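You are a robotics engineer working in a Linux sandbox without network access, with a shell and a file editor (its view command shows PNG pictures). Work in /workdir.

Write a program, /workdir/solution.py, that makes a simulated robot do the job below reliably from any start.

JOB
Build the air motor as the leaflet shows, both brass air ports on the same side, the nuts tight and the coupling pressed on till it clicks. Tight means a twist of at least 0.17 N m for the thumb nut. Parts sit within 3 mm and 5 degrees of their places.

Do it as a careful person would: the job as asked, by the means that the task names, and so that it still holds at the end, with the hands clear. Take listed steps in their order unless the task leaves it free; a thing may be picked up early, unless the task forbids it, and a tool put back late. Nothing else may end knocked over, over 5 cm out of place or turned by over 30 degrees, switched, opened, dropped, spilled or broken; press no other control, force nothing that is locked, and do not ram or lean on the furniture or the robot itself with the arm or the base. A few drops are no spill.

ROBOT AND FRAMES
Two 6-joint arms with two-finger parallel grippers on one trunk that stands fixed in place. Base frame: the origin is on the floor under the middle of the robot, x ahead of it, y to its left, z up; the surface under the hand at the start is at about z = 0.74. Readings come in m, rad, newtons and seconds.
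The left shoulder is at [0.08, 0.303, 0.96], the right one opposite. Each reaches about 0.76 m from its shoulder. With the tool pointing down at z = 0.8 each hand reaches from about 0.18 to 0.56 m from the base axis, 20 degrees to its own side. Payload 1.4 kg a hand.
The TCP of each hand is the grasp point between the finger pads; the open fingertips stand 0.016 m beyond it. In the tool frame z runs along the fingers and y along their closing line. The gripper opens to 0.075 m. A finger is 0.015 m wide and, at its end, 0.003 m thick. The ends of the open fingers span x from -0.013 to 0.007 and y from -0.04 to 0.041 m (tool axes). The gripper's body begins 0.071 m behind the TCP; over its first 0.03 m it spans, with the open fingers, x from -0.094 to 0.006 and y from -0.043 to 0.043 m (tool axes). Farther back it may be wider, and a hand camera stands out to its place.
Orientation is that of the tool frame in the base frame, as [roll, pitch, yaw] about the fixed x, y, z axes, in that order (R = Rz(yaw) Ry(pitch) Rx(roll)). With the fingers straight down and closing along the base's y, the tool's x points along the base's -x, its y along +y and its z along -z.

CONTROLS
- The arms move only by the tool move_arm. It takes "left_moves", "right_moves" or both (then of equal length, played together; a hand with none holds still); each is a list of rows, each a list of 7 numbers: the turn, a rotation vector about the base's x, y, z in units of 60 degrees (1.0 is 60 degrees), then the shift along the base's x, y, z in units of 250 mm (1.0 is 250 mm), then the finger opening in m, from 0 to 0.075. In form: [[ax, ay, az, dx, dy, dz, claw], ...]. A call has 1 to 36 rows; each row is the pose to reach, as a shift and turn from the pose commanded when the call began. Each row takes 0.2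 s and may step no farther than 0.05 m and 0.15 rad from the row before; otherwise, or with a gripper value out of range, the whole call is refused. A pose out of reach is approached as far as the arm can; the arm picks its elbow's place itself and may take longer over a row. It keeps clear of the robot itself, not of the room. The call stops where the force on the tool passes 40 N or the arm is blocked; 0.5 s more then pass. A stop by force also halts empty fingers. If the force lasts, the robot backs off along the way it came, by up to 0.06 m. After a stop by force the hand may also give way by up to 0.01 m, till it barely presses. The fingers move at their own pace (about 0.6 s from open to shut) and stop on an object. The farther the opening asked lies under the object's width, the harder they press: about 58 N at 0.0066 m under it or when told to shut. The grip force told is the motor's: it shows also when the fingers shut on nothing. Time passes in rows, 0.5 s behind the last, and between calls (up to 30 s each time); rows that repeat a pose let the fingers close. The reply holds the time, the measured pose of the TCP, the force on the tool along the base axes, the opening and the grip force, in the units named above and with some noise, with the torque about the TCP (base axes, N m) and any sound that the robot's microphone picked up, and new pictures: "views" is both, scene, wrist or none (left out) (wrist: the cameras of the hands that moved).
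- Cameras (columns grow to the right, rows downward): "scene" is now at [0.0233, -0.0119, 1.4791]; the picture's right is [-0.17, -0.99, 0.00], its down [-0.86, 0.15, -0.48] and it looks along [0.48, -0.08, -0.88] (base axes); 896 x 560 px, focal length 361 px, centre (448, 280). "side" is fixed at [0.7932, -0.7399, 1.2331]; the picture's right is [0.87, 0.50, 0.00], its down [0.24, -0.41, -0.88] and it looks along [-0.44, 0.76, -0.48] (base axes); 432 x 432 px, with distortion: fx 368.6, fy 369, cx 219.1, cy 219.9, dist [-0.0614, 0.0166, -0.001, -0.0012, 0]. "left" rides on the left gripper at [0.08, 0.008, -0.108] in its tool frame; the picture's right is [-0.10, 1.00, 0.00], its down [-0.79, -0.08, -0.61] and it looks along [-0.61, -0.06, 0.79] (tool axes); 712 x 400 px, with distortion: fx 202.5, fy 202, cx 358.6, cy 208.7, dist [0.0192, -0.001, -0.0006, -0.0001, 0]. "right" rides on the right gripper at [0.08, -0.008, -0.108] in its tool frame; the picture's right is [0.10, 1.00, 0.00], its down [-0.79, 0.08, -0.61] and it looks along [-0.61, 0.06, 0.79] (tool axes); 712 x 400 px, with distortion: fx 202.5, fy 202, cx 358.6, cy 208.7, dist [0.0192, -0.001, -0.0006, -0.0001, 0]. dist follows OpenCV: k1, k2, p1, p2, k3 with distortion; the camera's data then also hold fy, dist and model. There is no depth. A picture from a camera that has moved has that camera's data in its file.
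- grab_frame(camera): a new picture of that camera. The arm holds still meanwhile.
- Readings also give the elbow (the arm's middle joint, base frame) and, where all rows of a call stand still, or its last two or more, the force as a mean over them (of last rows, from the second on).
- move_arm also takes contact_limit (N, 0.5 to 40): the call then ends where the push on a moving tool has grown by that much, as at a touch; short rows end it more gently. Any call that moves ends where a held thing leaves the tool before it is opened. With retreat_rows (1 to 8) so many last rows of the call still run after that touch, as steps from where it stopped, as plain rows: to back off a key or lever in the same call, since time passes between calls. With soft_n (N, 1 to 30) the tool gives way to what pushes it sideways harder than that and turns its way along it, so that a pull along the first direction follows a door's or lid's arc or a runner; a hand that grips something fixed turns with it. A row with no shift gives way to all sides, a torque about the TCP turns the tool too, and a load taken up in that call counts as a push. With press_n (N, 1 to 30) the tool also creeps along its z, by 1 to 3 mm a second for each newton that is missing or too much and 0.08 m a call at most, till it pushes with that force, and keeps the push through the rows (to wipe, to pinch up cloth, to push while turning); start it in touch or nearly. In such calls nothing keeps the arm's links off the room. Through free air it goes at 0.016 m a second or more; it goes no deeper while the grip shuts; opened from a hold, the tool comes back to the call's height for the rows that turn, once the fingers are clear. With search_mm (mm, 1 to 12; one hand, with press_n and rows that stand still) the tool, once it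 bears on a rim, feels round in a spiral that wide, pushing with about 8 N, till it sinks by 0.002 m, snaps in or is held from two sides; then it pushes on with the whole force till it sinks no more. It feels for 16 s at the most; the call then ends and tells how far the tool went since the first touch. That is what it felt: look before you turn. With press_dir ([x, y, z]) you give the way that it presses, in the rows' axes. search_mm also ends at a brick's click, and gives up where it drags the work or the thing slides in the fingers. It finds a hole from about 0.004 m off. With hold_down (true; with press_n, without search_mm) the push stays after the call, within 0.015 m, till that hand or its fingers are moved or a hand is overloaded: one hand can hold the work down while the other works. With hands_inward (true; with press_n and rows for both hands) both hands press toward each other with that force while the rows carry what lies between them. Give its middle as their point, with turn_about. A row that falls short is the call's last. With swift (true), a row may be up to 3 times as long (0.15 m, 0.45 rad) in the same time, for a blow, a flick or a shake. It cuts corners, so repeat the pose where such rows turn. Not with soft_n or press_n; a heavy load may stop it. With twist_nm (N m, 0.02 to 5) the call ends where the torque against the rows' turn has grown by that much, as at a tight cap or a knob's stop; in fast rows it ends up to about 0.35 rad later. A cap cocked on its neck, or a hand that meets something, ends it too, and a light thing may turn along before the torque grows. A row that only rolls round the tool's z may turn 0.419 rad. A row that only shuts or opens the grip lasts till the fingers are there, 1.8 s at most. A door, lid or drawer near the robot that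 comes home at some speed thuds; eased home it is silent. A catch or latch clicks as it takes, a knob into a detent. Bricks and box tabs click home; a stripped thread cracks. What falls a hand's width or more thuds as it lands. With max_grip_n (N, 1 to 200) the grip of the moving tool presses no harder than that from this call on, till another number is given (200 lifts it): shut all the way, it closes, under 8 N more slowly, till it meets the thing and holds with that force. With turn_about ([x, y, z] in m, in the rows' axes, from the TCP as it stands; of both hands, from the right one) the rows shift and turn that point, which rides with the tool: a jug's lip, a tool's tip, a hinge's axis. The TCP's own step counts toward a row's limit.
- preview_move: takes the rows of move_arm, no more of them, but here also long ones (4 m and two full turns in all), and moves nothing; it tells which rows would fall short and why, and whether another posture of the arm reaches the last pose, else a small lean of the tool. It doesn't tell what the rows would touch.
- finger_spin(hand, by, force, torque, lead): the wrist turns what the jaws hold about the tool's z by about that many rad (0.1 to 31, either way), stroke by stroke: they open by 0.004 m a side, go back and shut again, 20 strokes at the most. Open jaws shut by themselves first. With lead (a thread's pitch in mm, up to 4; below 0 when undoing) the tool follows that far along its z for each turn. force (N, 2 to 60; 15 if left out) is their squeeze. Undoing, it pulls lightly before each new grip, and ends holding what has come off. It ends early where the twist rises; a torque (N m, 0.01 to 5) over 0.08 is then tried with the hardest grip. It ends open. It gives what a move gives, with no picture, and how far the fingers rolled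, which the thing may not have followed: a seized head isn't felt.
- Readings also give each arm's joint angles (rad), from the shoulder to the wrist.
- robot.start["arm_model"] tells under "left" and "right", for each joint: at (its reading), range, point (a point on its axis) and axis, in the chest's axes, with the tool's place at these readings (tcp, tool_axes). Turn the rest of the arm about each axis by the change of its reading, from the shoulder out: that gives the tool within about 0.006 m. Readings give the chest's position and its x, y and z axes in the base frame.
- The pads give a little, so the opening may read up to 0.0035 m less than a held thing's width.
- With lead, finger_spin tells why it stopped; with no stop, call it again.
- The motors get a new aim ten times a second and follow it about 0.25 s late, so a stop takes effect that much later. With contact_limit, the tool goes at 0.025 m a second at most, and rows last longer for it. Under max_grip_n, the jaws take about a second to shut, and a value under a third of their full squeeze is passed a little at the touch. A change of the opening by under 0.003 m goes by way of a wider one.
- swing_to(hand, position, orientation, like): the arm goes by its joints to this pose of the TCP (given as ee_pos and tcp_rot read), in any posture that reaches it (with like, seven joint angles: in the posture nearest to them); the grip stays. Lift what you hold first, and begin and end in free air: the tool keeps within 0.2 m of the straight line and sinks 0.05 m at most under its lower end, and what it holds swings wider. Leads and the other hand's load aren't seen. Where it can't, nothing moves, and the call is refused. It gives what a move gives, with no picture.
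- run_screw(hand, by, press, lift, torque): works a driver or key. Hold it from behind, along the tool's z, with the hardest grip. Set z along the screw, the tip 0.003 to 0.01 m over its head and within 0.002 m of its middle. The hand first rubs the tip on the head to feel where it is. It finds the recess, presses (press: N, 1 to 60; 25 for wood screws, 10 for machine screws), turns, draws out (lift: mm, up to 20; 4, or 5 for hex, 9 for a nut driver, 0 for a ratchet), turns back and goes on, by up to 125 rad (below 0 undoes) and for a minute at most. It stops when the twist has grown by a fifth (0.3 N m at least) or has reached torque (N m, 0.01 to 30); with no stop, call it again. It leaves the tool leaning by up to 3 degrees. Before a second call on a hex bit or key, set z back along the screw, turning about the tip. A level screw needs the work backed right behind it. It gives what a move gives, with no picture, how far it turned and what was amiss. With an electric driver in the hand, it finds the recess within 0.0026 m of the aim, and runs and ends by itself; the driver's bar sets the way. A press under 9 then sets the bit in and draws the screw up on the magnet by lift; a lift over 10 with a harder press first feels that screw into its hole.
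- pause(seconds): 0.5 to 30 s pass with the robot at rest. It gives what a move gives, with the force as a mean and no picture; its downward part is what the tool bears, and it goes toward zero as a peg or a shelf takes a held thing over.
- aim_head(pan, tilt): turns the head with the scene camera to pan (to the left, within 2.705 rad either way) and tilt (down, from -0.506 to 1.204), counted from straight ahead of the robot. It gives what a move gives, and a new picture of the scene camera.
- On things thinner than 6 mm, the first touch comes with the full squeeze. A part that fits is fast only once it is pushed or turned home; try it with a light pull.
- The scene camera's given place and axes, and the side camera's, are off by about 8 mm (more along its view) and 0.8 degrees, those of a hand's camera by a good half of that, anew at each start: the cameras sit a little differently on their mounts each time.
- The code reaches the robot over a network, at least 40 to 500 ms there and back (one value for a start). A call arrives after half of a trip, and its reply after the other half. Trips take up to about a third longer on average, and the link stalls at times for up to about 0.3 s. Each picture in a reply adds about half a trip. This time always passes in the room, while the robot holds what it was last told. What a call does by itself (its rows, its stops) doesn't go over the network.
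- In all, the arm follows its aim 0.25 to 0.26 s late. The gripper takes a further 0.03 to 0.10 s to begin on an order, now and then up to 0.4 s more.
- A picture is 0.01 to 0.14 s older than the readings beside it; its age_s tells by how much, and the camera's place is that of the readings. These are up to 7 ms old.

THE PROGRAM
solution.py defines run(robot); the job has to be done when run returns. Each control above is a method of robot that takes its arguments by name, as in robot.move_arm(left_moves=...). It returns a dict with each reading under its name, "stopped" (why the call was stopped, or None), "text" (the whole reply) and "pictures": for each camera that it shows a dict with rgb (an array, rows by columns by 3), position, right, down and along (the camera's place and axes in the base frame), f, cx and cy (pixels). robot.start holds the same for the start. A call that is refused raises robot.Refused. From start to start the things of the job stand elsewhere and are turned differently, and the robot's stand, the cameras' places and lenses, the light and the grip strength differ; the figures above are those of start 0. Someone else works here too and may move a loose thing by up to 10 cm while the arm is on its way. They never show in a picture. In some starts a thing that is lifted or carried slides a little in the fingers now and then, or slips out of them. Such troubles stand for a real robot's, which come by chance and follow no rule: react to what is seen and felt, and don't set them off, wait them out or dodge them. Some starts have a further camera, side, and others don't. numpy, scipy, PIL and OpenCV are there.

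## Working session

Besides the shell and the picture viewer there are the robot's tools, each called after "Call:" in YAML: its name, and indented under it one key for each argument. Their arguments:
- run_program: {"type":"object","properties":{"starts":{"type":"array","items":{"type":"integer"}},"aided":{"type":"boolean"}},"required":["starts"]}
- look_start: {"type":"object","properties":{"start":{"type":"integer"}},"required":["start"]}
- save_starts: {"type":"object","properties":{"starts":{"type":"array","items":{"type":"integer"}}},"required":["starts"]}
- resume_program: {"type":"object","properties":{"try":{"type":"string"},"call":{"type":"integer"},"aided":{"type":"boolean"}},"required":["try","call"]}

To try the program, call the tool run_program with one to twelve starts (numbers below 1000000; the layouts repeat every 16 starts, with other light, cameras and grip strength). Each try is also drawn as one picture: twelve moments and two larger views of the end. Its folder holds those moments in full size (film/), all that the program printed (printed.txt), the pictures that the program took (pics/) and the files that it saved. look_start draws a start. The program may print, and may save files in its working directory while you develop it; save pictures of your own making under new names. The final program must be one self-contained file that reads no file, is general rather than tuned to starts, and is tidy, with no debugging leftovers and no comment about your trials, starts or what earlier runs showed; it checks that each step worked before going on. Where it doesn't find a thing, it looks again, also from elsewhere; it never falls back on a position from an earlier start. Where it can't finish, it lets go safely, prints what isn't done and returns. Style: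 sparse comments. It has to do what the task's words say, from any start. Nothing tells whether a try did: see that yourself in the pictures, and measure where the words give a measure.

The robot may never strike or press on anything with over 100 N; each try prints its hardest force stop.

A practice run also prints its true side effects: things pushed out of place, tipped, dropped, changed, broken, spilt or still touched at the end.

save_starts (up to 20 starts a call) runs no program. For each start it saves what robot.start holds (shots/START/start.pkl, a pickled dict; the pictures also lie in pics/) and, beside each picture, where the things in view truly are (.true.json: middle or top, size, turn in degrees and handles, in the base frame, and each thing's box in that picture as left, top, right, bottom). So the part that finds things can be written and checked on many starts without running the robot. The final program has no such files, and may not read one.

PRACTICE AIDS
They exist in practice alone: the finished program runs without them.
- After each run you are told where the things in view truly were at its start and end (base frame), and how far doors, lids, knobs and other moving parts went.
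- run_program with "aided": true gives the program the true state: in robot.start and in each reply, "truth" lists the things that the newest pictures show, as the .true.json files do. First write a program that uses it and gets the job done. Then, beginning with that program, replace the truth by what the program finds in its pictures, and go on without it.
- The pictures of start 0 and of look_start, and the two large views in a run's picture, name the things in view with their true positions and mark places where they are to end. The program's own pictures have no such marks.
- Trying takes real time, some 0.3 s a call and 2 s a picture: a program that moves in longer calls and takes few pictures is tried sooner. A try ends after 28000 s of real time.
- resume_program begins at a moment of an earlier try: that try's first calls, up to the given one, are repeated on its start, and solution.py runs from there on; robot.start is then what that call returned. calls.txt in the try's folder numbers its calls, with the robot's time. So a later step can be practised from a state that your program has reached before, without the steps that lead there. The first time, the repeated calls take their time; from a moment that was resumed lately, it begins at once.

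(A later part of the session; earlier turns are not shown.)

```bash
cd /workdir && cat src/a_geom.py src/b_shapes.py src/c_vision.py
```

```text
"""Builds the air motor with two arms.

Every part is a small edge model. One Kalman filter holds the errors of both arms, the camera mounts
and the poses of all parts, and is corrected by fitting the models to the pictures.
"""
from contextlib import suppress

import cv2
import numpy as np
from scipy.spatial import ConvexHull
from scipy.spatial.transform import Rotation

MM = 1e-3
DEG = np.pi / 180
TABLE = 0.74
UP = np.array([0.0, 0.0, 1.0])
DOWN = np.diag([-1.0, 1.0, -1.0])


# ---------------------------------------------------------------- poses

def rot(v):
    return cv2.Rodrigues(np.asarray(v, float))[0]


def rotvec(R):
    v = np.array([R[2, 1] - R[1, 2], R[0, 2] - R[2, 0], R[1, 0] - R[0, 1]]) / 2
    c = (np.trace(R) - 1) / 2
    return v / np.sinc(np.arctan2(norm(v), c) / np.pi) if c > -0.9 else Rotation.from_matrix(R).as_rotvec()


def rx(a):
    return rot([a, 0, 0])


def ry(a):
    return rot([0, a, 0])


def rz(a):
    return rot([0, 0, a])


def pose(R=None, p=(0, 0, 0)):
    T = np.eye(4)
    T[:3, 3] = p
    if R is not None:
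        T[:3, :3] = R
    return T


def inv(T):
    return pose(T[:3, :3].T, -T[:3, :3].T @ T[:3, 3])


def apply(T, P):
    return np.asarray(P) @ T[:3, :3].T + T[:3, 3]


def shifted(T, d):
    return pose(T[:3, :3], T[:3, 3] + d)


def nudge(T, d):
    return T @ pose(rot(d[3:]), d[:3])


def twist(A, B):
    D = inv(A) @ B
    return np.r_[D[:3, 3], rotvec(D[:3, :3])]


def blend(A, B, t):
    return nudge(A, t * twist(A, B))


def adjoint(T):
    A = np.zeros((6, 6))
    A[:3, :3] = A[3:, 3:] = T[:3, :3]
    A[:3, 3:] = np.cross(T[:3, 3], T[:3, :3].T).T
    return A


def norm(v):
    return np.linalg.norm(v, axis=-1)


def unit(v):
    return v / np.maximum(norm(v), 1e-12)[..., None]


def wrap(a, period=2 * np.pi):
    return (a + period / 2) % period - period / 2


def heading(T):
    return np.arctan2(T[1, 0], T[0, 0])


def lean(T):
    return np.arccos(np.clip(T[2, 2], -1, 1))


def ramp(x, lo, hi):
    return np.clip((x - lo) / (hi - lo), 0, 1)


def spread(mm, deg):
    """Standard deviations of a pose; each argument is one number or three."""
    return np.r_[np.broadcast_to(mm, 3) * MM, np.broadcast_to(deg, 3) * DEG]


# ---------------------------------------------------------------- arm kinematics

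SHOULDER = {"left": np.array([0.06, 0.3, 0.96]), "right": np.array([0.06, -0.3, 0.96])}
UPPER, FORE, WRIST, HAND = 0.264, np.array([0.245, 0, 0.06]), 0.074, np.array([0.044, 0, 0.1663])
CRANK = np.arctan2(FORE[2], FORE[0])
Q_MIN = np.array([-2.5, -1.536, CRANK + 0.12, -1.536, -1.536, -2.059])
Q_MAX = np.array([2.5, 2.059, 3.054, 1.536, 1.536, 2.059])


def chain(side, q):
    """Tool pose, and a point on and the direction of each joint axis."""
    A = rz(q[0])
    shoulder = SHOULDER[side] + 0.02 * A[:, 0]
    elbow = shoulder + A @ ry(q[1]) @ [0, 0, UPPER]
    wrist = elbow + A @ ry(q[1] + q[2] - np.pi / 2) @ FORE
    B = A @ ry(q[1] + q[2] + q[3] - np.pi)
    centre = wrist - WRIST * B[:, 2]
    R = B @ rx(q[4]) @ rz(q[5]) @ DOWN
    points = np.array([SHOULDER[side], shoulder, elbow, wrist, centre, centre])
    axes = np.array([UP, A[:, 1], A[:, 1], A[:, 1], B[:, 0], -R[:, 2]])
    return pose(R, centre + R @ HAND), points, axes


def forward(side, q):
    return chain(side, q)[0]


def jacobian(side, q):
    T, points, axes = chain(side, q)
    return np.hstack([np.cross(axes, T[:3, 3] - points) @ T[:3, :3], axes @ T[:3, :3]]).T


def joints(side, T):
    """Joint angles for a tool pose, or None if it is too far away."""
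    W = T[:3, 3] - T[:3, :3] @ HAND - SHOULDER[side]
    turn = np.arctan2(W[1], W[0])
    M = rz(-turn) @ T[:3, :3] @ DOWN
    pitch = np.arctan2(M[0, 2], M[2, 2])
    r, z = np.hypot(W[0], W[1]) - 0.02 + WRIST * np.sin(pitch), W[2] + WRIST * np.cos(pitch)
    fore = np.hypot(FORE[0], FORE[2])
    c = (r * r + z * z - UPPER ** 2 - fore ** 2) / (2 * UPPER * fore)
    if abs(c) > 1:
        return None
    bend = np.arccos(c)
    lift = np.arctan2(r, z) - np.arctan2(fore * np.sin(bend), UPPER + fore * c)
    return np.array([turn, lift, bend + CRANK, pitch + np.pi - lift - bend - CRANK,
                     -np.arcsin(np.clip(M[1, 2], -1, 1)), np.arctan2(M[1, 0], M[1, 1])])


def slack(q):
    """How far the nearest joint is from its end; negative if out of reach."""
    return -1.0 if q is None else min((q - Q_MIN).min(), (Q_MAX - q).min())


def trunk_room(side, T):
    """How far the hand is from the space that the robot keeps free round its trunk and shoulder."""
    P = apply(T, [[-0.035, 0, -0.031], [0.061, 0, -0.111], [0.084, 0, -0.123]])
    trunk = norm(np.maximum(P[:, ::2] - [[0.145, 0.825], [0.145, 0.825], [0.166, 0.865]], 0))
    return (np.minimum(trunk, norm(P - SHOULDER[side]) - [0.058, 0.046, 0.072]) - [0.09, 0.061, 0.016]).min()


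def tool_axes(yaw, tilt=0.0):
    """Fingers down, then leaning by tilt toward the heading yaw; they close across that heading."""
    return rz(yaw) @ ry(-tilt) @ DOWN


# ---------------------------------------------------------------- edge models (sizes in mm)

def hull(discs, step=1.2):
    """Evenly spaced points and normals on the convex hull of discs (x, y, r)."""
    d = np.array(discs, float)
    a = (np.arange(721) + 0.5) * np.pi / 360
    N = np.c_[np.cos(a), np.sin(a)]
    k = (N @ d[:, :2].T + d[:, 2]).argmax(1)
    P = d[k, :2] + N * d[k, 2:]
    s = np.r_[0, np.cumsum(norm(np.diff(P, axis=0)))]
    n = max(12, int(s[-1] / step))
    t = (np.arange(n) + 0.5) * s[-1] / n
    P, N = (np.c_[np.interp(t, s, A[:, 0]), np.interp(t, s, A[:, 1])] for A in (P, N))
    return P, unit(N)


def disc(r, x=0, y=0):
    return [(x, y, r)]


def box(x0, x1, y0, y1, r=0.2):
    return [(x, y, r) for x in (x0 + r, x1 - r) for y in (y0 + r, y1 - r)]


class Solid:
    def blocks(self, P, eye):
        """Which of the lines from the points P to the eye pass through this solid."""
        d = eye - P
        length = norm(d)
        d = d / length[:, None] + 1e-9
        a, b = (self.low - P) / d, (self.high - P) / d
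        t0 = np.maximum(np.minimum(a, b).max(1), 0.8 * MM)
        t1 = np.minimum(np.maximum(a, b).min(1), length - 0.03)
        hit = t1 > t0
        if hit.any():
            t0, t1 = t0[hit, None], t1[hit, None]
            t = t0 + (t1 - t0) * np.linspace(0, 1, int((t1 - t0).max() / (1.5 * MM)) + 2)
            hit[hit] = self.inside(P[hit, None] + d[hit, None] * t[..., None]).any(1)
        return hit


class Shape(Solid):
    """Upright prisms (outline, bottom, top, edge radius) less holes, with painted rings and upright edges."""
    CELL = 0.25
    QUADRANTS = np.array([(-1, -1), (-1, 1), (1, -1), (1, 1)])

    def __init__(self, colour, solids, holes=(), rings=(), creases=(), lumps=(), period=0.0, step=1.2):
        self.colour, self.solids, self.period = colour, solids, period
        filled = [*solids, *lumps]
        rim = np.vstack([hull(p[0])[0] for p in filled])
        self.levels = np.unique([z for p in (*filled, *holes) for z in p[1:3]])
        self.low = np.r_[rim.min(0) - 1.5, self.levels[0]] * MM
        self.high = np.r_[rim.max(0) + 1.5, self.levels[-1]] * MM
        self.height, self.radius = self.high[2], norm(rim).max() * MM
        self.middle = np.array([0, 0, np.mean(max(solids, key=lambda p: p[0][0][2])[1:3]) * MM])
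        self.span = np.hypot(self.radius, max(self.middle[2], self.height - self.middle[2]))
        nx, ny = ((self.high - self.low)[:2] / MM / self.CELL).astype(int) + 1
        self.grid = np.zeros((len(self.levels) + 1, ny, nx), np.uint8)
        for value, group in ((1, filled), (0, holes)):
            for discs, z0, z1, _ in group:
                polygon = np.round((hull(discs, 0.3)[0] - self.low[:2] / MM) / self.CELL * 16).astype(np.int32)
                for i in np.nonzero((self.levels[:-1] >= z0) & (self.levels[1:] <= z1))[0]:
                    cv2.fillPoly(self.grid[i + 1], [polygon], value, shift=4)
        self.core = np.array([cv2.erode(g, np.ones((3, 3), np.uint8)) for g in self.grid])
        self.blobs = [np.array([[x, y, z] for x, y in hull(p[0], 4)[0] for z in p[1:3]]) * MM for p in solids]
        self.skin = np.vstack([self.surface(*p[:3], 2.6 * step) for p in filled]) * MM
        self.corners = self.skin[ConvexHull(self.skin).vertices]

        # Rows: point, normals of the two faces, edge radius, kind (0 hollow, 1 proud, 2 painted).
        rows = []
        for discs, z0, z1, radius in (*solids, *holes):
            P, N = hull(discs, step)
            N = np.c_[N, np.zeros(len(P))]
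            for z in (z0, z1):
                X = np.c_[P, np.full(len(P), z)]
                full = np.array([self.inside((X + 0.5 * a * N + 0.3 * b * UP) * MM, self.grid)
                                 for a, b in self.QUADRANTS]).T
                count, away = full.sum(1), -(full @ self.QUADRANTS)
                rows.append(np.c_[X * MM, N * away[:, :1], UP * away[:, 1:], (count == 1) * radius * MM,
                                  count == 1][count % 2 == 1])
        for discs, z in rings:
            rows.append([[x * MM, y * MM, z * MM, *n, 0, *UP, 0, 2] for (x, y), n in zip(*hull(discs, step))])
        for (x, y), z0, z1, a, b in creases:
            rows.append([[x * MM, y * MM, z * MM, *a, 0, *b, 0, 0.3 * MM, 1] for z in np.arange(z0 + 1, z1, 2.4)])
        self.rims = np.vstack(rows)

    @staticmethod
    def surface(discs, z0, z1, step):
        rim = hull(discs, step)[0]
        middle = rim.mean(0)
        wall = [np.c_[rim, np.full(len(rim), z)] for z in np.linspace(z0, z1, int((z1 - z0) / (1.5 * step)) + 2)]
        top = [np.c_[middle + k * (rim[::2] - middle), np.full(len(rim[::2]), z1)] for k in (0.35, 0.7)]
        return np.vstack(wall + top)

    def inside(self, P, grid=None):
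        grid = self.core if grid is None else grid
        ix, iy = (np.clip(((P[..., k] - self.low[k]) / (MM * self.CELL) + 0.5).astype(int), 0, grid.shape[2 - k] - 1)
                  for k in (0, 1))
        return grid[np.searchsorted(self.levels, P[..., 2] / MM), iy, ix] > 0

    def edges(self, eye):
        """Rows of point, tangent, outward normal and weight for the edges that face the eye."""
        X, A, B, radius, kind = np.split(self.rims, [3, 6, 9, 10], axis=1)
        a, b = (((eye - X) * N).sum(1, keepdims=True) for N in (A, B))
        contour = (kind == 1) & (a * b < 0)
        facing = np.where(kind == 1, (a > 0) | (b > 0), (b > 0) & ((a > 0) | (kind == 2)))
        out = unit(np.where(contour, A * np.abs(b) + B * np.abs(a), A + B))
        weight = facing * np.where(contour | (kind == 2), 1, np.where(kind == 1, 0.35, 0.15))
        rows = [np.hstack([X + radius * (out - A - B), np.cross(A, B), out, weight, X + 0.1 * MM * out])]
        for discs, z0, z1, _ in self.solids:
            d = np.array(discs, float)
            e = eye[:2] / MM - d[:, :2]
            if (norm(e) < d[:, 2] + 2).any():
                continue
            z = np.linspace(z0 + 1, z1 - 1, max(2, round((z1 - z0) / 1.7)))
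            for sign in (-1, 1):
                angle = np.arctan2(e[:, 1], e[:, 0]) + sign * np.arccos(d[:, 2] / norm(e))
                k = (sign * wrap(angle - angle[0])).argmax() if len(d) == 1 else self.outermost(d, angle, eye)
                n = np.array([np.cos(angle[k]), np.sin(angle[k]), 0])
                Q = (np.r_[d[k, :2], 0] + d[k, 2] * n + np.outer(z, UP)) * MM
                real = self.inside(Q - 0.4 * MM * n, self.grid) & ~self.inside(Q + 0.5 * MM * n, self.grid)
                rows.append(np.c_[Q, np.tile(np.r_[UP, n], (len(z), 1)), real, Q + 0.1 * MM * n])
        rows = np.vstack(rows)
        return rows[rows[:, 9] > 0]

    @staticmethod
    def outermost(discs, angle, eye):
        N = np.c_[np.cos(angle), np.sin(angle)]
        return (N @ discs[:, :2].T + discs[:, 2] - (N @ eye[:2] / MM)[:, None]).max(1).argmin()


def block(xs, ys, zs):
    return [(x, y, z) for x in xs for y in ys for z in zs]


class Gripper(Solid):
    """The hand in its tool frame. Finger points are (x, distance from the pad's plane, z)."""
    INNER = np.array([(6, 0, 16), (-5.8, 0.1, 15.8), (-23.9, 0.3, -6), (-49.3, 2.3, -35), (-70, 3, -58)]) * MM
    OUTER = np.array([(6, 2.9, 16), (7.2, 7, -12.2), (8.8, 18.4, -43.6), (7, 27, -58)]) * MM
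    SECTIONS = [block((-6, 6), (0, 3), [16]), block((-29, 7.2), (0, 7), [-12]), block((-52, 8.5), (1, 17), [-38]),
                block((-74, 8.5), (2, 27), [-58]), block((-90, 8.5), (2, 27), [-70])]
    FINGER = [np.array(a + b) * MM for a, b in zip(SECTIONS, SECTIONS[1:])]
    BODY = [np.array(b) * MM for b in (block((-94, 7), (-48, 48), (-66, -101)), block((-84, -4), (-40, 40), (-101, -215)),
                                       np.array(block((-13, 13), (-23, 23), (2, -25))) @ ry(37.7 * DEG) + [80, 0, -108],
                                       block((0, 75), (-16, 16), (-108, -135)))]
    FACES = [np.unique(ConvexHull(piece).equations.round(6), axis=0) for piece in FINGER + BODY]
    colour, middle, span = None, np.array([-0.04, 0, -0.07]), 0.13
    low, high = np.array([-0.097, -0.07, -0.17]), np.array([0.012, 0.07, 0.018])

    def __init__(self):
        self.gap = 0.075

    @classmethod
    def pieces(cls, gap):
        return [(p + [0, gap / 2, 0]) * [1, s, 1] for p in cls.FINGER for s in (-1, 1)] + cls.BODY

    @classmethod
    def distance(cls, P, gap, fingers=True):
        """How near the points, given in the tool frame, come to the hand."""
        P = P[(np.abs(P - [0, 0, -0.1]) < [0.125, 0.095, 0.145]).all(1)]
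        if not len(P):
            return 0.03
        Q = np.c_[P[:, 0], np.abs(P[:, 1]) - gap / 2, P[:, 2]]
        return min(0.03, *(((Q if i < len(cls.FINGER) else P) @ f[:, :3].T + f[:, 3]).max(1).min()
                           for i, f in enumerate(cls.FACES) if fingers or i >= len(cls.FINGER)))

    def inside(self, P):
        x, y, z = P[..., 0], np.abs(P[..., 1]) - self.gap / 2, P[..., 2]
        back = np.interp(-z, -self.INNER[1:, 2], self.INNER[1:, 0])
        front, thick = (np.interp(-z, -self.OUTER[:, 2], self.OUTER[:, k]) for k in (0, 1))
        finger = (z < 0.017) & (x > back - MM) & (x < front + MM) & (y > -0.8 * MM) & (y < thick + MM)
        body = (z < -0.056) & (y < np.maximum(0.029, 0.047 - self.gap / 2)) & ((z > -0.105) | (y < 0.035 - self.gap / 2))
        return finger | body

    def edges(self, eye):
        rows = []
        for sign in (-1, 1):
            for line, out in ((self.INNER, -1), (self.OUTER, 1), (np.array([self.INNER[0], self.OUTER[0]]), 0)):
                line = line * [1, sign, 1] + [0, sign * self.gap / 2, 0]
                normal = np.array([0, sign * out, 1 - abs(out)])
                if out < 0 and sign * eye[1] > self.gap / 2 - 0.006:
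                    continue
                for a, b in zip(line, line[1:]):
                    for t in np.linspace(0.15, 0.85, int(np.clip(norm(b - a) / (1.5 * MM), 2, 10))):
                        p = a + t * (b - a)
                        if p[2] > (-0.045 if out > 0 else -0.022):
                            rows.append([*p, *unit(b - a), *normal, 1 if out else 3, *p])
        return np.array(rows)


def rotor_shape():
    ways = [np.array(u) for u in ((1, 0), (0, 1), (-1, 0), (0, -1))]
    slots = [box(7, 20, -1.8, 1.8), box(-20, -7, -1.8, 1.8), box(-1.8, 1.8, 7, 20), box(-1.8, 1.8, -20, -7)]
    creases = [(17.9 * u + 1.8 * s * u[::-1], 9, 48.2, u, -s * u[::-1]) for u in ways for s in (-1, 1)]
    return Shape("metal", [(disc(4.9), 0, 9, 0.8), (disc(18), 9, 48.2, 0.5), (disc(4.9), 48.2, 77.2, 1)],
                 [(s, 9, 48.2, 0.3) for s in slots], creases=creases, period=np.pi / 2)


LEMON = [(0, 0, 27), (32, 0, 8), (-32, 0, 8)]
STUDS = (-32, 32)
SHAPES = {
    "base": Shape("metal", [(LEMON, 0, 16, 0.6), *((disc(2.9, x), 16, 82, 0.8) for x in STUDS)],
                  [(disc(13.15), 8, 16, 0.5), (disc(6), 0, 8, 0.3)], lumps=[(box(-5, 5, -30, -26), 3, 13, 0)],
                  period=2 * np.pi),
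    "cylinder": Shape("green", [(LEMON, 0, 40, 0.6)],
                      [(disc(20.6, 0, 2), 0, 40, 0.5), *((disc(3.45, x), 0, 40, 0.5) for x in STUDS)],
                      lumps=[(box(-6, 6, -30, -26), 14, 26, 0)], period=2 * np.pi),
    "plate": Shape("dark", [(LEMON, 0, 14, 0.6)],
                   [(disc(13.05), 6, 14, 0.5), (disc(5.7), 0, 6, 0.3), *((disc(3.65, x), 0, 14, 0.5) for x in STUDS)],
                   period=np.pi),
    "rotor": rotor_shape(),
    "nut": Shape("yellow", [(disc(6.9), 0, 14.2, 0.5), (disc(12.1), 14.2, 26, 0.6)], [(disc(3.1), 0, 26, 0.5)]),
    "coupling": Shape("blue", [(disc(10.9), 0, 24.4, 0.6), (disc(7.5), 24.4, 32, 0.6)]),
    "bearing": Shape("red", [(disc(12.8), 0, 8, 0.6)], [(disc(5.4), 0, 8, 0.6)], rings=[(disc(7.1), 8), (disc(11.9), 8)]),
    "vane": Shape("orange", [(box(-5.45, 5.45, -1.5, 1.5, 0.4), 0, 39, 0.4)], period=np.pi),
    "vane rack": Shape("white", [(box(-20, 20, -86, 86, 0.5), 0, 6, 0.5), (box(-11, 11, -72, 72, 0.5), 6, 18, 0.3)],
                       step=2.5, period=np.pi),
    "bearing rack": Shape("white", [(box(-25, 25, -85, 85, 0.5), 0, 16, 0.5)], [(disc(6, 0, 55), 4, 16, 0.3)],
                          lumps=[(disc(r, 0, y), z0, z1, 0) for y in (-5, -55) for r, z0, z1 in ((6, 16, 26), (4, 26, 32))],
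                          step=2.5, period=2 * np.pi),
}
# ---------------------------------------------------------------- pictures

HUES = {"green": (-128, 30, 0.12), "yellow": (-78, 20, 0.22), "orange": (-40, 20, 0.2),
        "red": (-3, 20, 0.2), "blue": (127, 28, 0.36)}


class View:
    """One picture, taken by the camera frame `camera`."""

    def __init__(self, picture, camera):
        self.camera, self.rgb = camera, picture["rgb"]
        self.f = np.array([picture["f"], picture.get("fy", picture["f"])])
        self.c = np.array([picture["cx"], picture["cy"]]) - 0.4
        self.k = np.array(picture.get("dist", np.zeros(5)), float)
        self.size = np.array(self.rgb.shape[1::-1])
        ycc = cv2.cvtColor(self.rgb, cv2.COLOR_RGB2YCrCb).astype(np.float32) * np.float32([1, 1.3, 1.3])
        self.image = cv2.GaussianBlur(ycc, (0, 0), 0.5)
        self.maps = {}

    def pixels(self, C):
        p = np.clip(C[..., :2] / np.maximum(C[..., 2:], 1e-3), -3, 3)
        x, y = p[..., 0], p[..., 1]
        r = x * x + y * y
        k1, k2, p1, p2, _ = self.k
        g = 1 + k1 * r + k2 * r * r
        return self.c + self.f * np.stack([x * g + 2 * p1 * x * y + p2 * (r + 2 * x * x),
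                                           y * g + p1 * (r + 2 * y * y) + 2 * p2 * x * y], -1)

    def project(self, P):
        return self.pixels(apply(inv(self.camera.pose()), P))

    def within(self, uv, border=3):
        return (uv > border).all(-1) & (uv < self.size - 1 - border).all(-1)

    def on_plane(self, uv, z):
        """Where the rays of these pixels meet the level z."""
        uv = np.asarray(uv, float)
        ray = np.concatenate([(uv - self.c) / self.f, np.ones(uv.shape[:-1] + (1,))], -1)
        for _ in range(4):
            ray[..., :2] += (uv - self.pixels(ray)) / self.f
        T = self.camera.pose()
        ray = ray @ T[:3, :3].T
        return T[:3, 3] + ray * ((z - T[2, 3]) / np.minimum(ray[..., 2:], -1e-3))

    def sample(self, image, uv, how=cv2.INTER_LINEAR):
        uv = np.atleast_2d(uv).astype(np.float32)
        return cv2.remap(image, uv[..., 0], uv[..., 1], how, borderMode=cv2.BORDER_REPLICATE)

    def colour(self, name):
        """How much each pixel looks like that material, judged against the bench's own colour."""
        if not self.maps:
            log = np.log(cv2.GaussianBlur(self.rgb.astype(np.float32), (0, 0), 0.6) + 10)
            tone = np.dstack([log[..., 0] - log[..., 1], log[..., 2] - log[..., 1], log[..., 1]])
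            uv = np.mgrid[4:self.size[0]:6, 4:self.size[1]:6].reshape(2, -1).T
            P, t = self.on_plane(uv, TABLE), tone[uv[:, 1], uv[:, 0]]
            t = t[(P[:, 0] > 0.2) & (P[:, 0] < 0.75) & (np.abs(P[:, 1]) < 0.55) & (t[:, 2] > np.log(60))]
            t = t[(t[:, 1] - t[:, 0] < 0.6) & (t[:, 1] - t[:, 0] > np.quantile(t[:, 1] - t[:, 0], 0.7) - 0.08)] \
                if len(t) > 50 else t
            bench = np.median(t, 0) if len(t) > 50 else np.array([-0.1, 0.14, np.log(140)])
            a, b, light = np.moveaxis(tone - bench.astype(np.float32), 2, 0)
            self.tone = a, b, light
            hue, strength = np.degrees(np.arctan2(b + 0.13, a - 0.1)), np.hypot(b + 0.13, a - 0.1)
            for key, (middle, width, least) in HUES.items():
                self.maps[key] = (ramp(np.abs(wrap(hue - middle, 360)), width * 1.2, width * 0.7)
                                  * ramp(strength, least * 0.7, least * 1.3))
            plain = ramp(sum(self.maps.values()), 0.6, 0.1)
            grey = ramp(a - b, 0.06, 0.15) * plain
            self.maps["brass"] = ramp(np.abs(wrap(hue + 72, 360)), 36, 26) * ramp(strength, 0.13, 0.25)
            self.maps["bench"] = ramp(a - b, 0.16, 0.1)
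            self.maps["dark"] = ramp(light, -0.55, -0.85) * plain
            self.maps["white"] = grey * ramp(light, 0.08, 0.25)
            self.maps["grey"] = grey * (1 - self.maps["dark"])
            self.maps["metal"] = self.maps["grey"] * (1 - 0.7 * self.maps["white"])
        return self.maps[name].astype(np.float32)

    def responses(self):
        """Edge strength for eight directions of the edge's normal, blurred for the coarse search."""
        if not hasattr(self, "oriented"):
            image = cv2.GaussianBlur(self.image, (0, 0), 0.7)
            gx, gy = cv2.Sobel(image, -1, 1, 0, scale=1 / 8), cv2.Sobel(image, -1, 0, 1, scale=1 / 8)
            xx, xy, yy = ((u * v) @ np.ones(3, np.float32) for u, v in ((gx, gx), (gx, gy), (gy, gy)))
            maps = []
            for a in np.arange(8) * np.pi / 4:
                m = np.maximum(np.float32(np.cos(a)) * (xx - yy) + np.float32(2 * np.sin(a)) * xy, 0) / (xx + yy + 9)
                m = m * m
                maps.append(cv2.GaussianBlur(m - 0.5 * cv2.blur(m, (13, 13)), (0, 0), 0.9))
            self.oriented = np.pad(np.array(maps), ((0, 0), (PAD, PAD), (PAD, PAD)))
        return self.oriented

    def edges_near(self, uv, normal, sigma):
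        """Offset along the normal, and strength, of the likeliest edge at each point."""
        reach = np.ceil(2.5 * sigma + 1)
        t = np.arange(-reach - 0.5, reach + 0.51, 0.5)
        line, along = uv[:, None] + normal[:, None] * t[:, None], (normal[:, ::-1] * [1, -1])[:, None]
        profile = sum(self.sample(self.image, line + k * along, cv2.INTER_CUBIC) for k in (-0.8, 0, 0.8)) / 3
        g = norm(profile[:, 2:] - profile[:, :-2])
        t, mid = t[2:-2], g[:, 1:-1]
        score = ((mid >= g[:, :-2]) & (mid > g[:, 2:])) * np.sqrt(mid) * np.exp(-0.5 * (t / sigma) ** 2)
        k, i = score.argmax(1), np.arange(len(uv))
        a, b, c = g[i, k], g[i, k + 1], g[i, k + 2]
        offset = t[k] + np.clip(0.25 * (a - c) / np.minimum(a - 2 * b + c, -1e-6), -0.3, 0.3)
        return offset, np.where(score.max(1) > 0, b, 0)


PAD = 64


class Outline:
    """The edge points of a body that one view shows, with the body's expected pose rel in that view."""

    def __init__(self, view, body, others, where=None):
        self.view, self.body, shape = view, body, body.shape
        camera, T = view.camera.pose(), body.pose() if where is None else where
        self.rel, eye = inv(camera) @ T, apply(inv(T), camera[:3, 3])
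        e = shape.edges(eye)
        if isinstance(shape, Shape):
            e = e[~shape.blocks(e[:, 10:], eye)]
        total = e[:, 9].sum() + 1e-9
        C = apply(self.rel, e[:, :3])
        e = e[(C[:, 2] > 0.02) & view.within(view.pixels(C))]
        for other in others:
            if other is not body and len(e):
                U = inv(other.pose()) @ T
                a, b = apply(U, shape.middle) - other.shape.middle, apply(U, eye) - other.shape.middle
                nearest = a + (b - a) * np.clip(a @ (a - b) / ((b - a) @ (b - a)), 0, 1)
                if norm(nearest) < shape.span + other.shape.span:
                    e = e[~other.shape.blocks(apply(U, e[:, 10:]), apply(U, eye))]
        self.P, self.tangent, self.out, self.weight = e[:, :3], e[:, 3:6], e[:, 6:9], e[:, 9]
        self.seen = self.weight.sum() / total
        self.size = self.linear(self.rel)[3].sum() if len(e) else 0

    def linear(self, rel):
        """Pixels, edge normals, their change with the body's pose, and weights."""
        C = apply(rel, self.P)
        uv = self.view.pixels(C)
        D = (self.view.pixels(C[:, None] + 1e-5 * rel[:3, :3].T) - uv[:, None]) / 1e-5
        t = np.einsum("nji,nj->ni", D, self.tangent)
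        normal = unit(t[:, ::-1] * [1, -1])
        g = np.einsum("nji,ni->nj", D, normal)
        sign = np.where((g * self.out).sum(1) < 0, -1, 1)[:, None]
        weight = self.weight * np.minimum(1, norm(t) * 0.8 * MM) * self.view.within(uv)
        return uv, normal * sign, np.c_[g, np.cross(self.P, g)] * sign, weight

    def measure(self, rel, sigma):
        """Information matrix and vector on the pose at rel, and the share of edges found there."""
        uv, normal, J, weight = self.linear(rel)
        offset, strength = self.view.edges_near(uv, normal, sigma)
        clear = strength ** 2 / (strength ** 2 + 20)
        share = (weight * clear / (1 + (offset / 0.9) ** 4)).sum() / (weight.sum() + 1e-9)
        w = weight * clear / (1 + (offset / (0.6 * sigma)) ** 2) ** 1.5 / 0.8 ** 2
        # Blur makes a thing look a little fatter or thinner; that unknown is taken out.
        J = np.c_[J, self.weight >= 1]
        H, b = J.T @ (J * w[:, None]), J.T @ (w * offset)
        k = H[:6, 6] / (H[6, 6] + 1 / 0.2 ** 2)
        return H[:6, :6] - np.outer(k, H[6, :6]), b[:6] - k * b[6], share

    def settle(self, rel, prior, sigmas):
        """The best pose near rel, given the inverse covariance around the expected pose."""
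        for sigma in sigmas:
            H, b, share = self.measure(rel, sigma)
            rel = nudge(rel, np.linalg.solve(H + prior, b - prior @ twist(self.rel, rel)))
        return rel, share

    def tint(self, rel, reach=0):
        """How well the body's colour fills its outline, for each shift up to reach pixels."""
        shape = self.body.shape
        if shape.colour is None:
            return np.zeros((2 * reach + 1, 2 * reach + 1), np.float32)
        polygons = [self.view.pixels(apply(rel, blob)) for blob in shape.blobs]
        uv = np.vstack(polygons)
        lo = np.clip(uv.min(0) - 6, 0, self.view.size - 2).astype(int)
        hi = np.clip(uv.max(0) + 7, lo + 1, self.view.size).astype(int)
        mask = np.zeros((hi - lo)[::-1], np.uint8)
        for p in polygons:
            cv2.fillConvexPoly(mask, cv2.convexHull(np.round((p - lo) * 8).astype(np.int32)), 1, shift=3)
        ring = cv2.dilate(mask, np.ones((9, 9), np.uint8)) - cv2.dilate(mask, np.ones((3, 3), np.uint8))
        kernel = mask / (mask.sum() + 1.0) - 0.7 * ring / (ring.sum() + 1.0)
        area = np.pad(self.view.colour(shape.colour), reach)[lo[1]:hi[1] + 2 * reach, lo[0]:hi[0] + 2 * reach]
        return cv2.matchTemplate(area, kernel.astype(np.float32), cv2.TM_CCORR)

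    def search(self, cov, keep=3):
        """Likely poses within the covariance, as (score, pose), by sliding the outline over the picture."""
        uv, normal, J, weight = self.linear(self.rel)
        centre = np.average(self.P, 0, weight + 1e-9)
        at = self.view.pixels(apply(self.rel, centre))
        G = np.array([self.view.pixels(apply(nudge(self.rel, d), centre)) - at for d in np.eye(6) * 1e-5]).T / 1e-5
        S = G @ cov @ G.T + 0.3 * np.eye(2)
        K = cov @ G.T @ np.linalg.inv(S)
        root = np.linalg.cholesky(cov - K @ G @ cov + 1e-12 * np.eye(6))
        size, ways = np.linalg.eigh((J @ root).T @ (J @ root * weight[:, None]) / (weight.sum() + 1e-9))
        steps = [np.linspace(-2, 2, 2 * n + 1) * (n > 0)
                 for n in np.minimum(np.sqrt(np.maximum(size, 0)) * 2 / 1.6, [0, 0, 0, 1, 2, 5]).astype(int)]
        trials = np.array(np.meshgrid(*steps)).reshape(6, -1).T
        trials = trials[np.argsort(norm(trials))[:45]]
        reach = int(np.clip(3 * np.sqrt(np.linalg.eigvalsh(S)[1]), 2, PAD - 1))
        shifts = np.moveaxis(np.mgrid[-reach:reach + 1, -reach:reach + 1][::-1], 0, 2)
        ground = 0.5 * self.tint(self.rel, reach) - 0.012 * np.einsum("...i,ij,...j", shifts, np.linalg.inv(S), shifts)
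        pick = np.searchsorted(np.cumsum(weight), (np.arange(110) + 0.5) / 110 * weight.sum())
        pick = np.minimum(pick, len(weight) - 1)
        ways_of = np.round(np.arctan2(normal[pick, 1], normal[pick, 0]) / (np.pi / 8)).astype(int) % 8
        maps, found = self.view.responses(), []
        for trial in trials:
            d = root @ ways @ trial
            p = self.view.pixels(apply(nudge(self.rel, d), self.P[pick]))
            p = np.round(np.clip(p, 0, self.view.size - 1)).astype(int) + PAD - reach
            score = sum(maps[k, y:y + 2 * reach + 1, x:x + 2 * reach + 1] for k, (x, y) in zip(ways_of, p))
            score = 1.6 * score / len(pick) + ground - 0.008 * trial @ trial
            i = np.unravel_index(score.argmax(), score.shape)
            found.append((score[i], d, shifts[i]))
        best = []
        for score, d, shift in sorted(found, key=lambda f: -f[0])[:keep]:
            move = K @ shift
            for _ in range(2):
                move += K @ (at + shift - self.view.pixels(apply(nudge(self.rel, d + move), centre)))
            best.append((score, nudge(self.rel, d + move)))
        return best
```

```bash
cd /workdir && cat src/d_filter.py src/e_scene.py src/e_sweep.py
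```

```text
# ---------------------------------------------------------------- the filter

class Filter:
    """Covariance P over all unknowns; x is the correction that is not yet taken into them."""

    def __init__(self):
        self.x, self.P, self.frames = np.zeros(0), np.zeros((0, 0)), []

    def add(self, frame, sd):
        n = len(self.x)
        self.x = np.pad(self.x, (0, len(sd)))
        self.P = np.pad(self.P, (0, len(sd)))
        self.P[n:, n:] = np.diag(np.square(sd))
        self.frames.append(frame)
        return slice(n, n + len(sd))

    def solve(self, terms):
        """Sets x from terms (A, H, z) with H A x = z, and returns the covariance that would follow."""
        if not terms:
            self.x[:] = 0
            return self.P
        A, z = np.vstack([t[0] for t in terms]), np.concatenate([t[2] for t in terms])
        HA = np.vstack([t[1] @ t[0] for t in terms])
        gain = self.P @ A.T @ np.linalg.inv(np.eye(len(z)) + HA @ self.P @ A.T)
        self.x = gain @ z
        P = self.P - gain @ HA @ self.P
        return (P + P.T) / 2

    def commit(self, terms):
        self.P = self.solve(terms)
        for frame in self.frames:
            frame.commit()
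        self.x[:] = 0

    def between(self, a, b):
        """Pose of b in a's frame, and its change with the unknowns."""
        rel = inv(a.pose()) @ b.pose()
        return rel, b.jacobian() - adjoint(inv(rel)) @ a.jacobian()

    def constrain(self, a, b, error, sd):
        """Takes in that error(pose of b in a's frame) is zero, to within sd."""
        rel, A = self.between(a, b)
        e = np.atleast_1d(error(rel))
        D = np.array([np.atleast_1d(error(nudge(rel, d))) - e for d in np.eye(6) * 1e-6]).T / 1e-6
        H = np.diag(1 / np.square(np.broadcast_to(sd, e.shape)))
        self.commit([(D @ A, H, -H @ e)])


class Frame:
    """An uncertain pose relative to a parent frame."""

    def __init__(self, filt, parent, rel, sd, shape=None, name=""):
        self.filter, self.parent, self.rel, self.shape, self.name = filt, parent, rel, shape, name
        self.i = filt.add(self, sd)

    def local(self):
        return nudge(self.rel, self.filter.x[self.i])

    def commit(self):
        self.rel = self.local()

    def pose(self):
        return self.local() if self.parent is None else self.parent.pose() @ self.local()

    def jacobian(self):
        J = np.zeros((6, len(self.filter.x)))
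        if self.parent is not None:
            J = adjoint(inv(self.local())) @ self.parent.jacobian()
        J[:, self.i] += np.eye(6)
        return J

    def loosen(self, sd, axes=None):
        """Adds uncertainty, given in the body's own axes or in those of the world pose `axes`."""
        self.filter.P[self.i, self.i] += self.variance(sd, axes)

    def variance(self, sd, axes=None):
        A = np.eye(6) if axes is None else adjoint(inv(self.pose()) @ axes)
        return A @ np.diag(np.square(sd)) @ A.T

    def turn(self, R):
        A, P = adjoint(pose(R.T)), self.filter.P
        P[self.i] = A @ P[self.i]
        P[:, self.i] = P[:, self.i] @ A.T
        self.rel = self.rel @ pose(R)

    def rides_on(self, other):
        return self is other or isinstance(self.parent, Frame) and self.parent.rides_on(other)

    def reset(self, parent, rel, sd):
        self.parent, self.rel = parent, rel
        self.filter.P[self.i] = self.filter.P[:, self.i] = 0
        self.loosen(sd)

    def attach(self, parent):
        """Hands the frame to another parent without moving it."""
        rel, A = self.filter.between(parent, self)
        P = self.filter.P
        P[self.i] = A @ P
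        P[:, self.i] = P @ A.T
        self.parent, self.rel = parent, rel


def rigid(T):
    u, _, v = np.linalg.svd(T[:3, :3])
    return pose(u @ v, T[:3, 3])


def told_pose(picture):
    return rigid(pose(np.array([picture[k] for k in ("right", "down", "along")]).T, picture["position"]))


def read_pose(reply, side):
    return pose(Rotation.from_euler("xyz", reply[side + "_tcp_rot"]).as_matrix(), reply[side + "_ee_pos"])


class ToolFrame:
    """Where a hand truly is: its reading, plus errors of the joints (fixed, sagging, wandering) and of the mounts."""
    FIXED, SAG, WANDER, SHOULDER, FLANGE = slice(0, 6), slice(6, 10), slice(10, 16), slice(16, 22), slice(22, 28)
    DRIFT = 0.15 * DEG

    def __init__(self, filt, side, reply):
        self.filter, self.side, self.shape, self.name = filt, side, Gripper(), side
        sd = np.r_[np.array([0.8, 1, 1, 3, 3, 3.5, 0.3, 0.3, 0.3, 0.4]) * DEG, [self.DRIFT] * 6,
                   spread(4, 0.6), spread(0.6, 0.5)]
        self.i, self.errors, self.q, self.key = filt.add(self, sd), np.zeros(len(sd)), None, None
        self.errors[self.SAG] = np.array([0.3, 0.25, 0.45, 1.2]) * DEG
        # The arm is set up so that the joint errors shift the tool little in the middle of its range.
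        q = joints(side, pose(DOWN, SHOULDER[side] * [0, 0.7, 0] + [0.38, 0, 0.85]))
        mix = np.eye(len(sd))
        mix[16:19, self.FIXED] = -DOWN @ jacobian(side, q)[:3]
        filt.P[self.i, self.i] = mix @ filt.P[self.i, self.i] @ mix.T
        self.read(reply)

    def read(self, reply):
        self.reading, self.shape.gap = read_pose(reply, self.side), reply[self.side + "_finger_gap"]
        q = joints(self.side, self.reading)
        if q is not None:
            if self.q is not None:
                self.forget(np.exp(-np.abs(q - self.q) / 0.5 - np.abs(q - self.q).max() / 3))
            self.q = q

    def forget(self, stay):
        i, P, stay = np.arange(28)[self.WANDER] + self.i.start, self.filter.P, np.broadcast_to(stay, 6)
        self.errors[self.WANDER] *= stay
        P[i] *= stay[:, None]
        P[:, i] *= stay
        P[i, i] += (1 - stay ** 2) * self.DRIFT ** 2

    def design(self, q):
        T, points, axes = chain(self.side, q)
        hand = apply(T, [-0.04, 0, -0.11])
        levers = [(0.3 * points[2] + 0.4 * points[3] + 0.3 * hand - points[1]) / 0.3,
                  (0.5 * points[3] + 0.4 * hand - 0.9 * points[2]) / 0.25, (hand - points[3]) / 0.1, (hand - points[4]) / 0.1]
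        sag = np.zeros((6, 4))
        sag[1:5] = np.diag([r[0] * a[1] - r[1] * a[0] for r, a in zip(levers, axes[1:])])
        return np.hstack([np.eye(6), sag, np.eye(6)])

    def mounts(self, e):
        shoulder = pose(None, SHOULDER[self.side])
        return nudge(shoulder, e[self.SHOULDER]) @ inv(shoulder), nudge(np.eye(4), e[self.FLANGE])

    def true_pose(self, q):
        e = self.errors + self.filter.x[self.i]
        stand, flange = self.mounts(e)
        return stand @ forward(self.side, q + self.design(q) @ e[:16]) @ flange

    def joints_for(self, T):
        """The joint readings at which the hand is truly at T, and the room left to the joints' ends."""
        stand, flange = self.mounts(self.errors)
        true = joints(self.side, inv(stand) @ T @ inv(flange))
        if slack(true) < -0.2:
            return None, -1.0
        q = true - self.design(true - self.errors[self.FIXED]) @ self.errors[:16]
        return q, min(slack(q), slack(true) + 0.02, 6 * trunk_room(self.side, forward(self.side, q)))

    def pose(self):
        key = self.q.tobytes() + (self.errors + self.filter.x[self.i]).tobytes()
        if key != self.key:
            self.key, self.cached = key, self.true_pose(self.q)
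        return self.cached

    def jacobian(self):
        J = np.zeros((6, len(self.filter.x)))
        J[:, self.i] = np.hstack([jacobian(self.side, self.q) @ self.design(self.q),
                                  adjoint(inv(self.pose()) @ pose(None, SHOULDER[self.side])), np.eye(6)])
        return J

    def commit(self):
        self.errors += self.filter.x[self.i]


def term(filt, outline, rel, sigma):
    """What one outline, fitted at rel, says about the filter's unknowns."""
    now, A = filt.between(outline.view.camera, outline.body)
    H, b, _ = outline.measure(rel, sigma)
    soft = np.linalg.inv(np.eye(6) + H @ np.diag(spread(0.06, 0.1) ** 2))
    return A, soft @ H, soft @ (b + H @ (twist(now, rel) + A @ filt.x))


class Match:
    def __init__(self, outline, rel, prior):
        self.outline = outline
        self.rel, self.share = outline.settle(rel, prior, (2, 1.6, 1.3, 1))
        d = twist(outline.rel, self.rel)
        self.tint, self.surprise = outline.tint(self.rel)[0, 0], d @ prior @ d
        self.merit = self.share + 0.5 * self.tint
        self.score = self.merit - 0.008 * self.surprise
        self.place = outline.view.camera.pose() @ self.rel


def locate(view, body, others, cov, places=(None,)):
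    """The best match of a body near its expected pose, or near one of several; None if it is out of sight."""
    cov = cov + np.diag(spread(0.15, 0.15) ** 2)
    found = []
    for place in places:
        outline = Outline(view, body, others, place)
        if outline.size > 8:
            found += [(score, outline, rel) for score, rel in outline.search(cov, 3 if len(places) == 1 else 1)]
    for twin in (t for t in others if t is not body and t.name == body.name):
        p, depth = apply(inv(view.camera.pose()), twin.pose()[:3, 3]), 3 * np.sqrt(np.trace(cov[:3, :3]))
        found = [f for f in found if norm(np.cross(f[2][:3, 3], unit(p))) > body.shape.radius
                 or abs(norm(f[2][:3, 3]) - norm(p)) > body.shape.radius + depth]
    found.sort(key=lambda f: -f[0])
    return max((Match(outline, rel, np.linalg.inv(cov)) for _, outline, rel in found[:4]),
               key=lambda m: m.score, default=None)


class Scene:
    """All that is known about the bench."""

    def __init__(self):
        self.filter = Filter()
        self.world = Frame(self.filter, None, np.eye(4), np.zeros(6))
        self.things, self.tools, self.walls = [], [], np.zeros((0, 3))

    def add(self, kind):
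        thing = Frame(self.filter, None, np.eye(4), np.zeros(6), SHAPES[kind], kind)
        thing.port = thing.nearest = 0.0
        self.things.append(thing)
        return thing

    def all(self, kind):
        return [t for t in self.things if t.name == kind]

    def cloud(self, near, reach=0.3, without=None):
        clouds = [self.walls]
        for thing in self.things:
            T = thing.pose()
            if not thing.rides_on(without) and norm(T[:3, 3] - near) < reach + thing.shape.span:
                clouds.append(apply(T, thing.shape.skin))
        P = np.vstack(clouds)
        return P[norm(P - near) < reach]

    def doubt(self, camera, body, P=None):
        A = self.filter.between(camera, body)[1]
        return A @ (self.filter.P if P is None else P) @ A.T

    def has_moved(self, view, thing, freedom):
        """Tries whether a thing is seen better with that much more variance, and if so grants it."""
        others = self.things + self.tools
        part = max((t for t in self.things if t.rides_on(thing) and (t is thing or t.name in ("cylinder", "plate"))),
                   key=lambda t: Outline(view, t, others).size * DISTINCT.get(t.shape.colour, 1))
        cov, A = self.doubt(view.camera, part), adjoint(inv(part.pose()) @ thing.pose())
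        near = locate(view, part, others, cov)
        if near is None or near.share > 0.85 and near.surprise < 8:
            return False
        wide = locate(view, part, others, cov + A @ freedom @ A.T) or near
        d = twist(wide.outline.rel, wide.rel)
        odd = d @ np.linalg.solve(cov + np.diag(spread(0.3, 1) ** 2), d) > 12
        if odd and wide.share > 0.55 and wide.merit > max(0.68, near.merit + 0.05 - 0.004 * near.surprise):
            note("  MOVED", thing.name, part.name, f6(d), "%.2f > %.2f" % (wide.merit, near.merit))
            self.filter.P[thing.i, thing.i] += freedom
            return True
        return False

    def fit(self, view, wanted=(), extra=3):
        """Corrects the filter by one view, from the wanted things and a few landmarks. Returns the matches."""
        filt, others, camera = self.filter, self.things + self.tools, view.camera
        ranked = []
        for thing in self.things:
            if thing in wanted or not isinstance(thing.parent, ToolFrame):
                C = apply(inv(camera.pose()) @ thing.pose(), thing.shape.middle)
                if C[2] > 0.02 and view.within(view.pixels(C), -40):
                    outline = Outline(view, thing, others)
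                    if outline.seen > (0.08 if thing in wanted else 0.4):
                        ranked.append((outline.size * outline.seen * DISTINCT.get(thing.shape.colour, 1), thing))
        ranked = [thing for _, thing in sorted(ranked, key=lambda r: -r[0])]
        marks = [thing for thing in ranked if thing not in wanted][:extra]
        terms, P, found = [], filt.P, {}
        for thing in ranked + [t for t in ranked[:2] if t in wanted]:
            if thing not in found and (thing in wanted or thing in marks):
                cov = self.doubt(camera, thing, P)
                match = locate(view, thing, others, cov)
                least = (0.52 if thing in wanted else 0.65) + 0.2 * ramp(np.sqrt(np.trace(cov[:3, :3])), 0.004, 0.015)
                if match and match.share > 0.42 and match.score > least:
                    found[thing] = match
                    terms.append(term(filt, match.outline, match.rel, 1))
                    P = filt.solve(terms)
        outlines = [Outline(view, thing, others) for thing in found]
        for sigma in (1.3, 1, 1):
            terms = [term(filt, o, filt.between(camera, o.body)[0], sigma) for o in outlines if o.size > 4]
            filt.solve(terms)
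        filt.commit(terms)
        for thing in found:
            if thing.name in PORTS:
                thing.port += self.port_sign(view, thing, 1) - self.port_sign(view, thing, -1)
        return found

    def port_sign(self, view, thing, side):
        """Brass seen on one flank of a part, less a share of what a port there would show, in square mm."""
        T, eye, (half, level) = thing.pose() @ pose(np.diag([side, side, 1])), view.camera.pose()[:3, 3], PORTS[thing.name]
        across = np.linspace(-half, half, 5)
        P = apply(T, np.array(block(across, [-30.2], level + across) + block(across, [-29], [level + half + 1.2])) * MM)
        facing = unit(eye - P) @ T[:3, :3]
        area = np.r_[-facing[:25, 1] * 0.16 * half ** 2, facing[25:, 2] * half] * view.within(view.project(P))
        for other in self.things + self.tools:
            U = inv(T if other is thing else other.pose())
            area *= ~other.shape.blocks(apply(U, P), apply(U, eye))
        rim = view.project(apply(T, np.array(block((-8, 8), (-32, -25), (level - 8, level + 8))) * MM))
        mask = cv2.fillConvexPoly(np.zeros(view.size[::-1], np.uint8), cv2.convexHull(np.round(rim).astype(np.int32)), 1)
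        for other in self.all("nut") + self.all("vane"):
            rim = np.clip(view.project(apply(other.pose(), other.shape.corners)), -2000, 2000).round().astype(np.int32)
            cv2.polylines(cv2.fillConvexPoly(mask, cv2.convexHull(rim), 0), [cv2.convexHull(rim)], True, 0, 5)
        expected, pixel = np.maximum(area, 0).sum(), apply(inv(view.camera.pose()), P[12])[2] / view.f[0] / MM
        brass = (view.colour("brass") * mask).sum() * pixel ** 2
        return (min(brass, 0.7 * expected + 5) - 0.2 * expected) / max(pixel, 1)


DISTINCT = {"metal": 0.4, "orange": 0.5, "white": 0.15}
PORTS = {"base": (4, 8), "cylinder": (5, 20)}
# ---------------------------------------------------------------- finding things anywhere on the bench

CELL = 0.004
GRID = np.stack(np.meshgrid(np.arange(0.1, 0.95, CELL), np.arange(-0.72, 0.72, CELL), indexing="ij"), -1)
COUNTS = {"cylinder": 1, "plate": 1, "nut": 2, "coupling": 1, "bearing": 2, "bearing rack": 1, "vane rack": 1,
          "base": 1, "rotor": 1}
# Round parts that may fall over: the radius that they then lie on, and the middle of that stretch.
LYING = {"nut": (12.1, 20), "coupling": (10.9, 13), "rotor": (18, 33)}
LEANS = [np.eye(3), *(rot(27 * DEG * rz(a)[0]) for a in np.arange(6) * np.pi / 3)]


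def from_above(view, image, height=0.0):
    """A picture laid out over the grid of the bench."""
    C = apply(inv(view.camera.pose()), np.dstack([GRID, np.full(GRID.shape[:2], TABLE + height)]))
    uv = view.pixels(C)
    return view.sample(image, uv) * (view.within(uv) & (C[..., 2] > 0.03))


def largest(mask):
    count, labels, stats, _ = cv2.connectedComponentsWithStats(mask.astype(np.uint8), connectivity=4)
    return (labels == 1 + stats[1:, 4].argmax() if count > 1 else labels > 0).astype(np.uint8)


def round_kernel(size):
    return cv2.getStructuringElement(cv2.MORPH_ELLIPSE, (int(size / CELL) | 1,) * 2)


def free_bench(view):
    """The part of the grid that is bench top, and points on the leaflet that stands on it."""
    bench = (from_above(view, view.colour("bench")) > 0.5).astype(np.uint8)
    bench = largest(cv2.morphologyEx(bench, cv2.MORPH_OPEN, round_kernel(0.012)))
    rim = max(cv2.findContours(bench, cv2.RETR_EXTERNAL, cv2.CHAIN_APPROX_SIMPLE)[0], key=len)
    bench = cv2.fillPoly(bench, [rim], 1)
    whole = cv2.fillPoly(0 * bench, [cv2.convexHull(rim)], 1)
    notch = (whole > bench) & (GRID[..., 0] > 0.4)
    notch = cv2.morphologyEx(notch.astype(np.uint8), cv2.MORPH_OPEN, round_kernel(0.06))
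    leaflet = largest(notch * cv2.dilate((from_above(view, view.colour("white")) > 0.5).astype(np.uint8), round_kernel(0.1)))
    foot = GRID[leaflet > cv2.erode(leaflet, round_kernel(0.012), borderValue=1)][::3]
    back = np.r_[0.4 * unit(foot.sum(0)), 1]
    walls = np.vstack([np.c_[foot, np.full(len(foot), TABLE)] + h * back for h in np.arange(0, 0.29, 0.02)])
    bench = whole * cv2.morphologyEx(bench, cv2.MORPH_CLOSE, round_kernel(0.1), borderValue=0) > leaflet
    return cv2.erode(bench.astype(np.uint8), round_kernel(0.02)), walls


def in_picture(view, region):
    """The pixels that show a region of the grid."""
    uv = np.stack(np.meshgrid(*(np.arange(1.5, n, 4) for n in view.size)), -1)
    cell = ((view.on_plane(uv, TABLE)[..., :2] - GRID[0, 0]) / CELL).astype(np.float32)
    return cv2.resize(cv2.remap(region.astype(np.float32), cell[..., 1], cell[..., 0], cv2.INTER_LINEAR), view.size)


def peaks(view, shape, others, allowed, count, level):
    """Places on the bench where the picture has a blob of the shape's colour and size."""
    plain = shape.colour in ("metal", "white")
    image = view.colour("grey" if plain else shape.colour) * in_picture(view, allowed)
    for other in others:
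        if isinstance(other.shape, Shape) and (plain or other.shape.colour == shape.colour):
            for blob in other.shape.blobs:
                rim = cv2.convexHull(np.round(view.project(apply(other.pose(), blob))).astype(np.int32))
                cv2.polylines(cv2.fillConvexPoly(image, rim, 0), [rim], True, 0, 3)
    image = from_above(view, image, level + (0.022 if shape.colour == "red" else min(shape.middle[2], 0.03)))
    width = min(shape.radius, 0.06) / CELL / 1.6
    score = (cv2.GaussianBlur(image, (0, 0), width) - 0.7 * cv2.GaussianBlur(image, (0, 0), 3 * width)) * allowed
    score *= score >= cv2.dilate(score, round_kernel(shape.radius + 0.01))
    found, least = [], max(0.04, 0.2 * score.max())
    while len(found) < count and score.max() > least:
        found.append(GRID[np.unravel_index(score.argmax(), score.shape)])
        score[norm(GRID - found[-1]) < max(0.02, 1.2 * shape.radius)] = 0
    return found


def on_side(kind, turn):
    """The pose of a part that lies on its side, its x axis down and its middle over the origin."""
    return pose(rz(turn) @ ry(np.pi / 2), UP * LYING[kind][0] * MM) @ pose(None, -SHAPES[kind].middle)


def lying(T):
    return lean(T) > 50 * DEG


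def rests(kind, fallen):
    """The ways a thing may rest over the origin, as groups of poses with their spread."""
    shape = SHAPES[kind]
    step, side = (15 if shape.colour == "white" else 30) * DEG, max(4, shape.radius / MM / 8)
    poses = [pose(rz(a)) for a in np.arange(0, shape.period or step, step)]
    if kind == "bearing":
        poses = [pose(R, UP * 0.02) for R in LEANS] + poses * fallen
    groups = [(poses, spread([side, side, 0.5], [0.5, 0.5, 0.3 * step / DEG]))]
    if fallen and kind in LYING:
        groups.append(([on_side(kind, a) for a in np.arange(12) * step], spread([0.5, 5, 5], [9, 0.5, 0.5])))
    return groups


def detect(view, kind, others, allowed, count=4, fallen=False, level=0.0):
    """Matches of a kind of thing within a region, the best first."""
    shape, matches, found = SHAPES[kind], [], []
    body = Frame(Filter(), None, np.eye(4), np.zeros(6), shape, kind)
    for x, y in peaks(view, shape, others, allowed, count, level):
        for poses, sd in rests(kind, fallen):
            match = locate(view, body, others, np.diag(sd ** 2), [shifted(T, [x, y, TABLE + level]) for T in poses])
            if match and match.share > 0.5 and match.score > 0.75:
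                matches.append(match)
    for match in sorted(matches, key=lambda m: 0.03 * lying(m.place) - m.score):
        if all(norm(apply(match.place, shape.middle) - apply(m.place, shape.middle)) > 0.012 for m in found):
            found.append(match)
    return found
```

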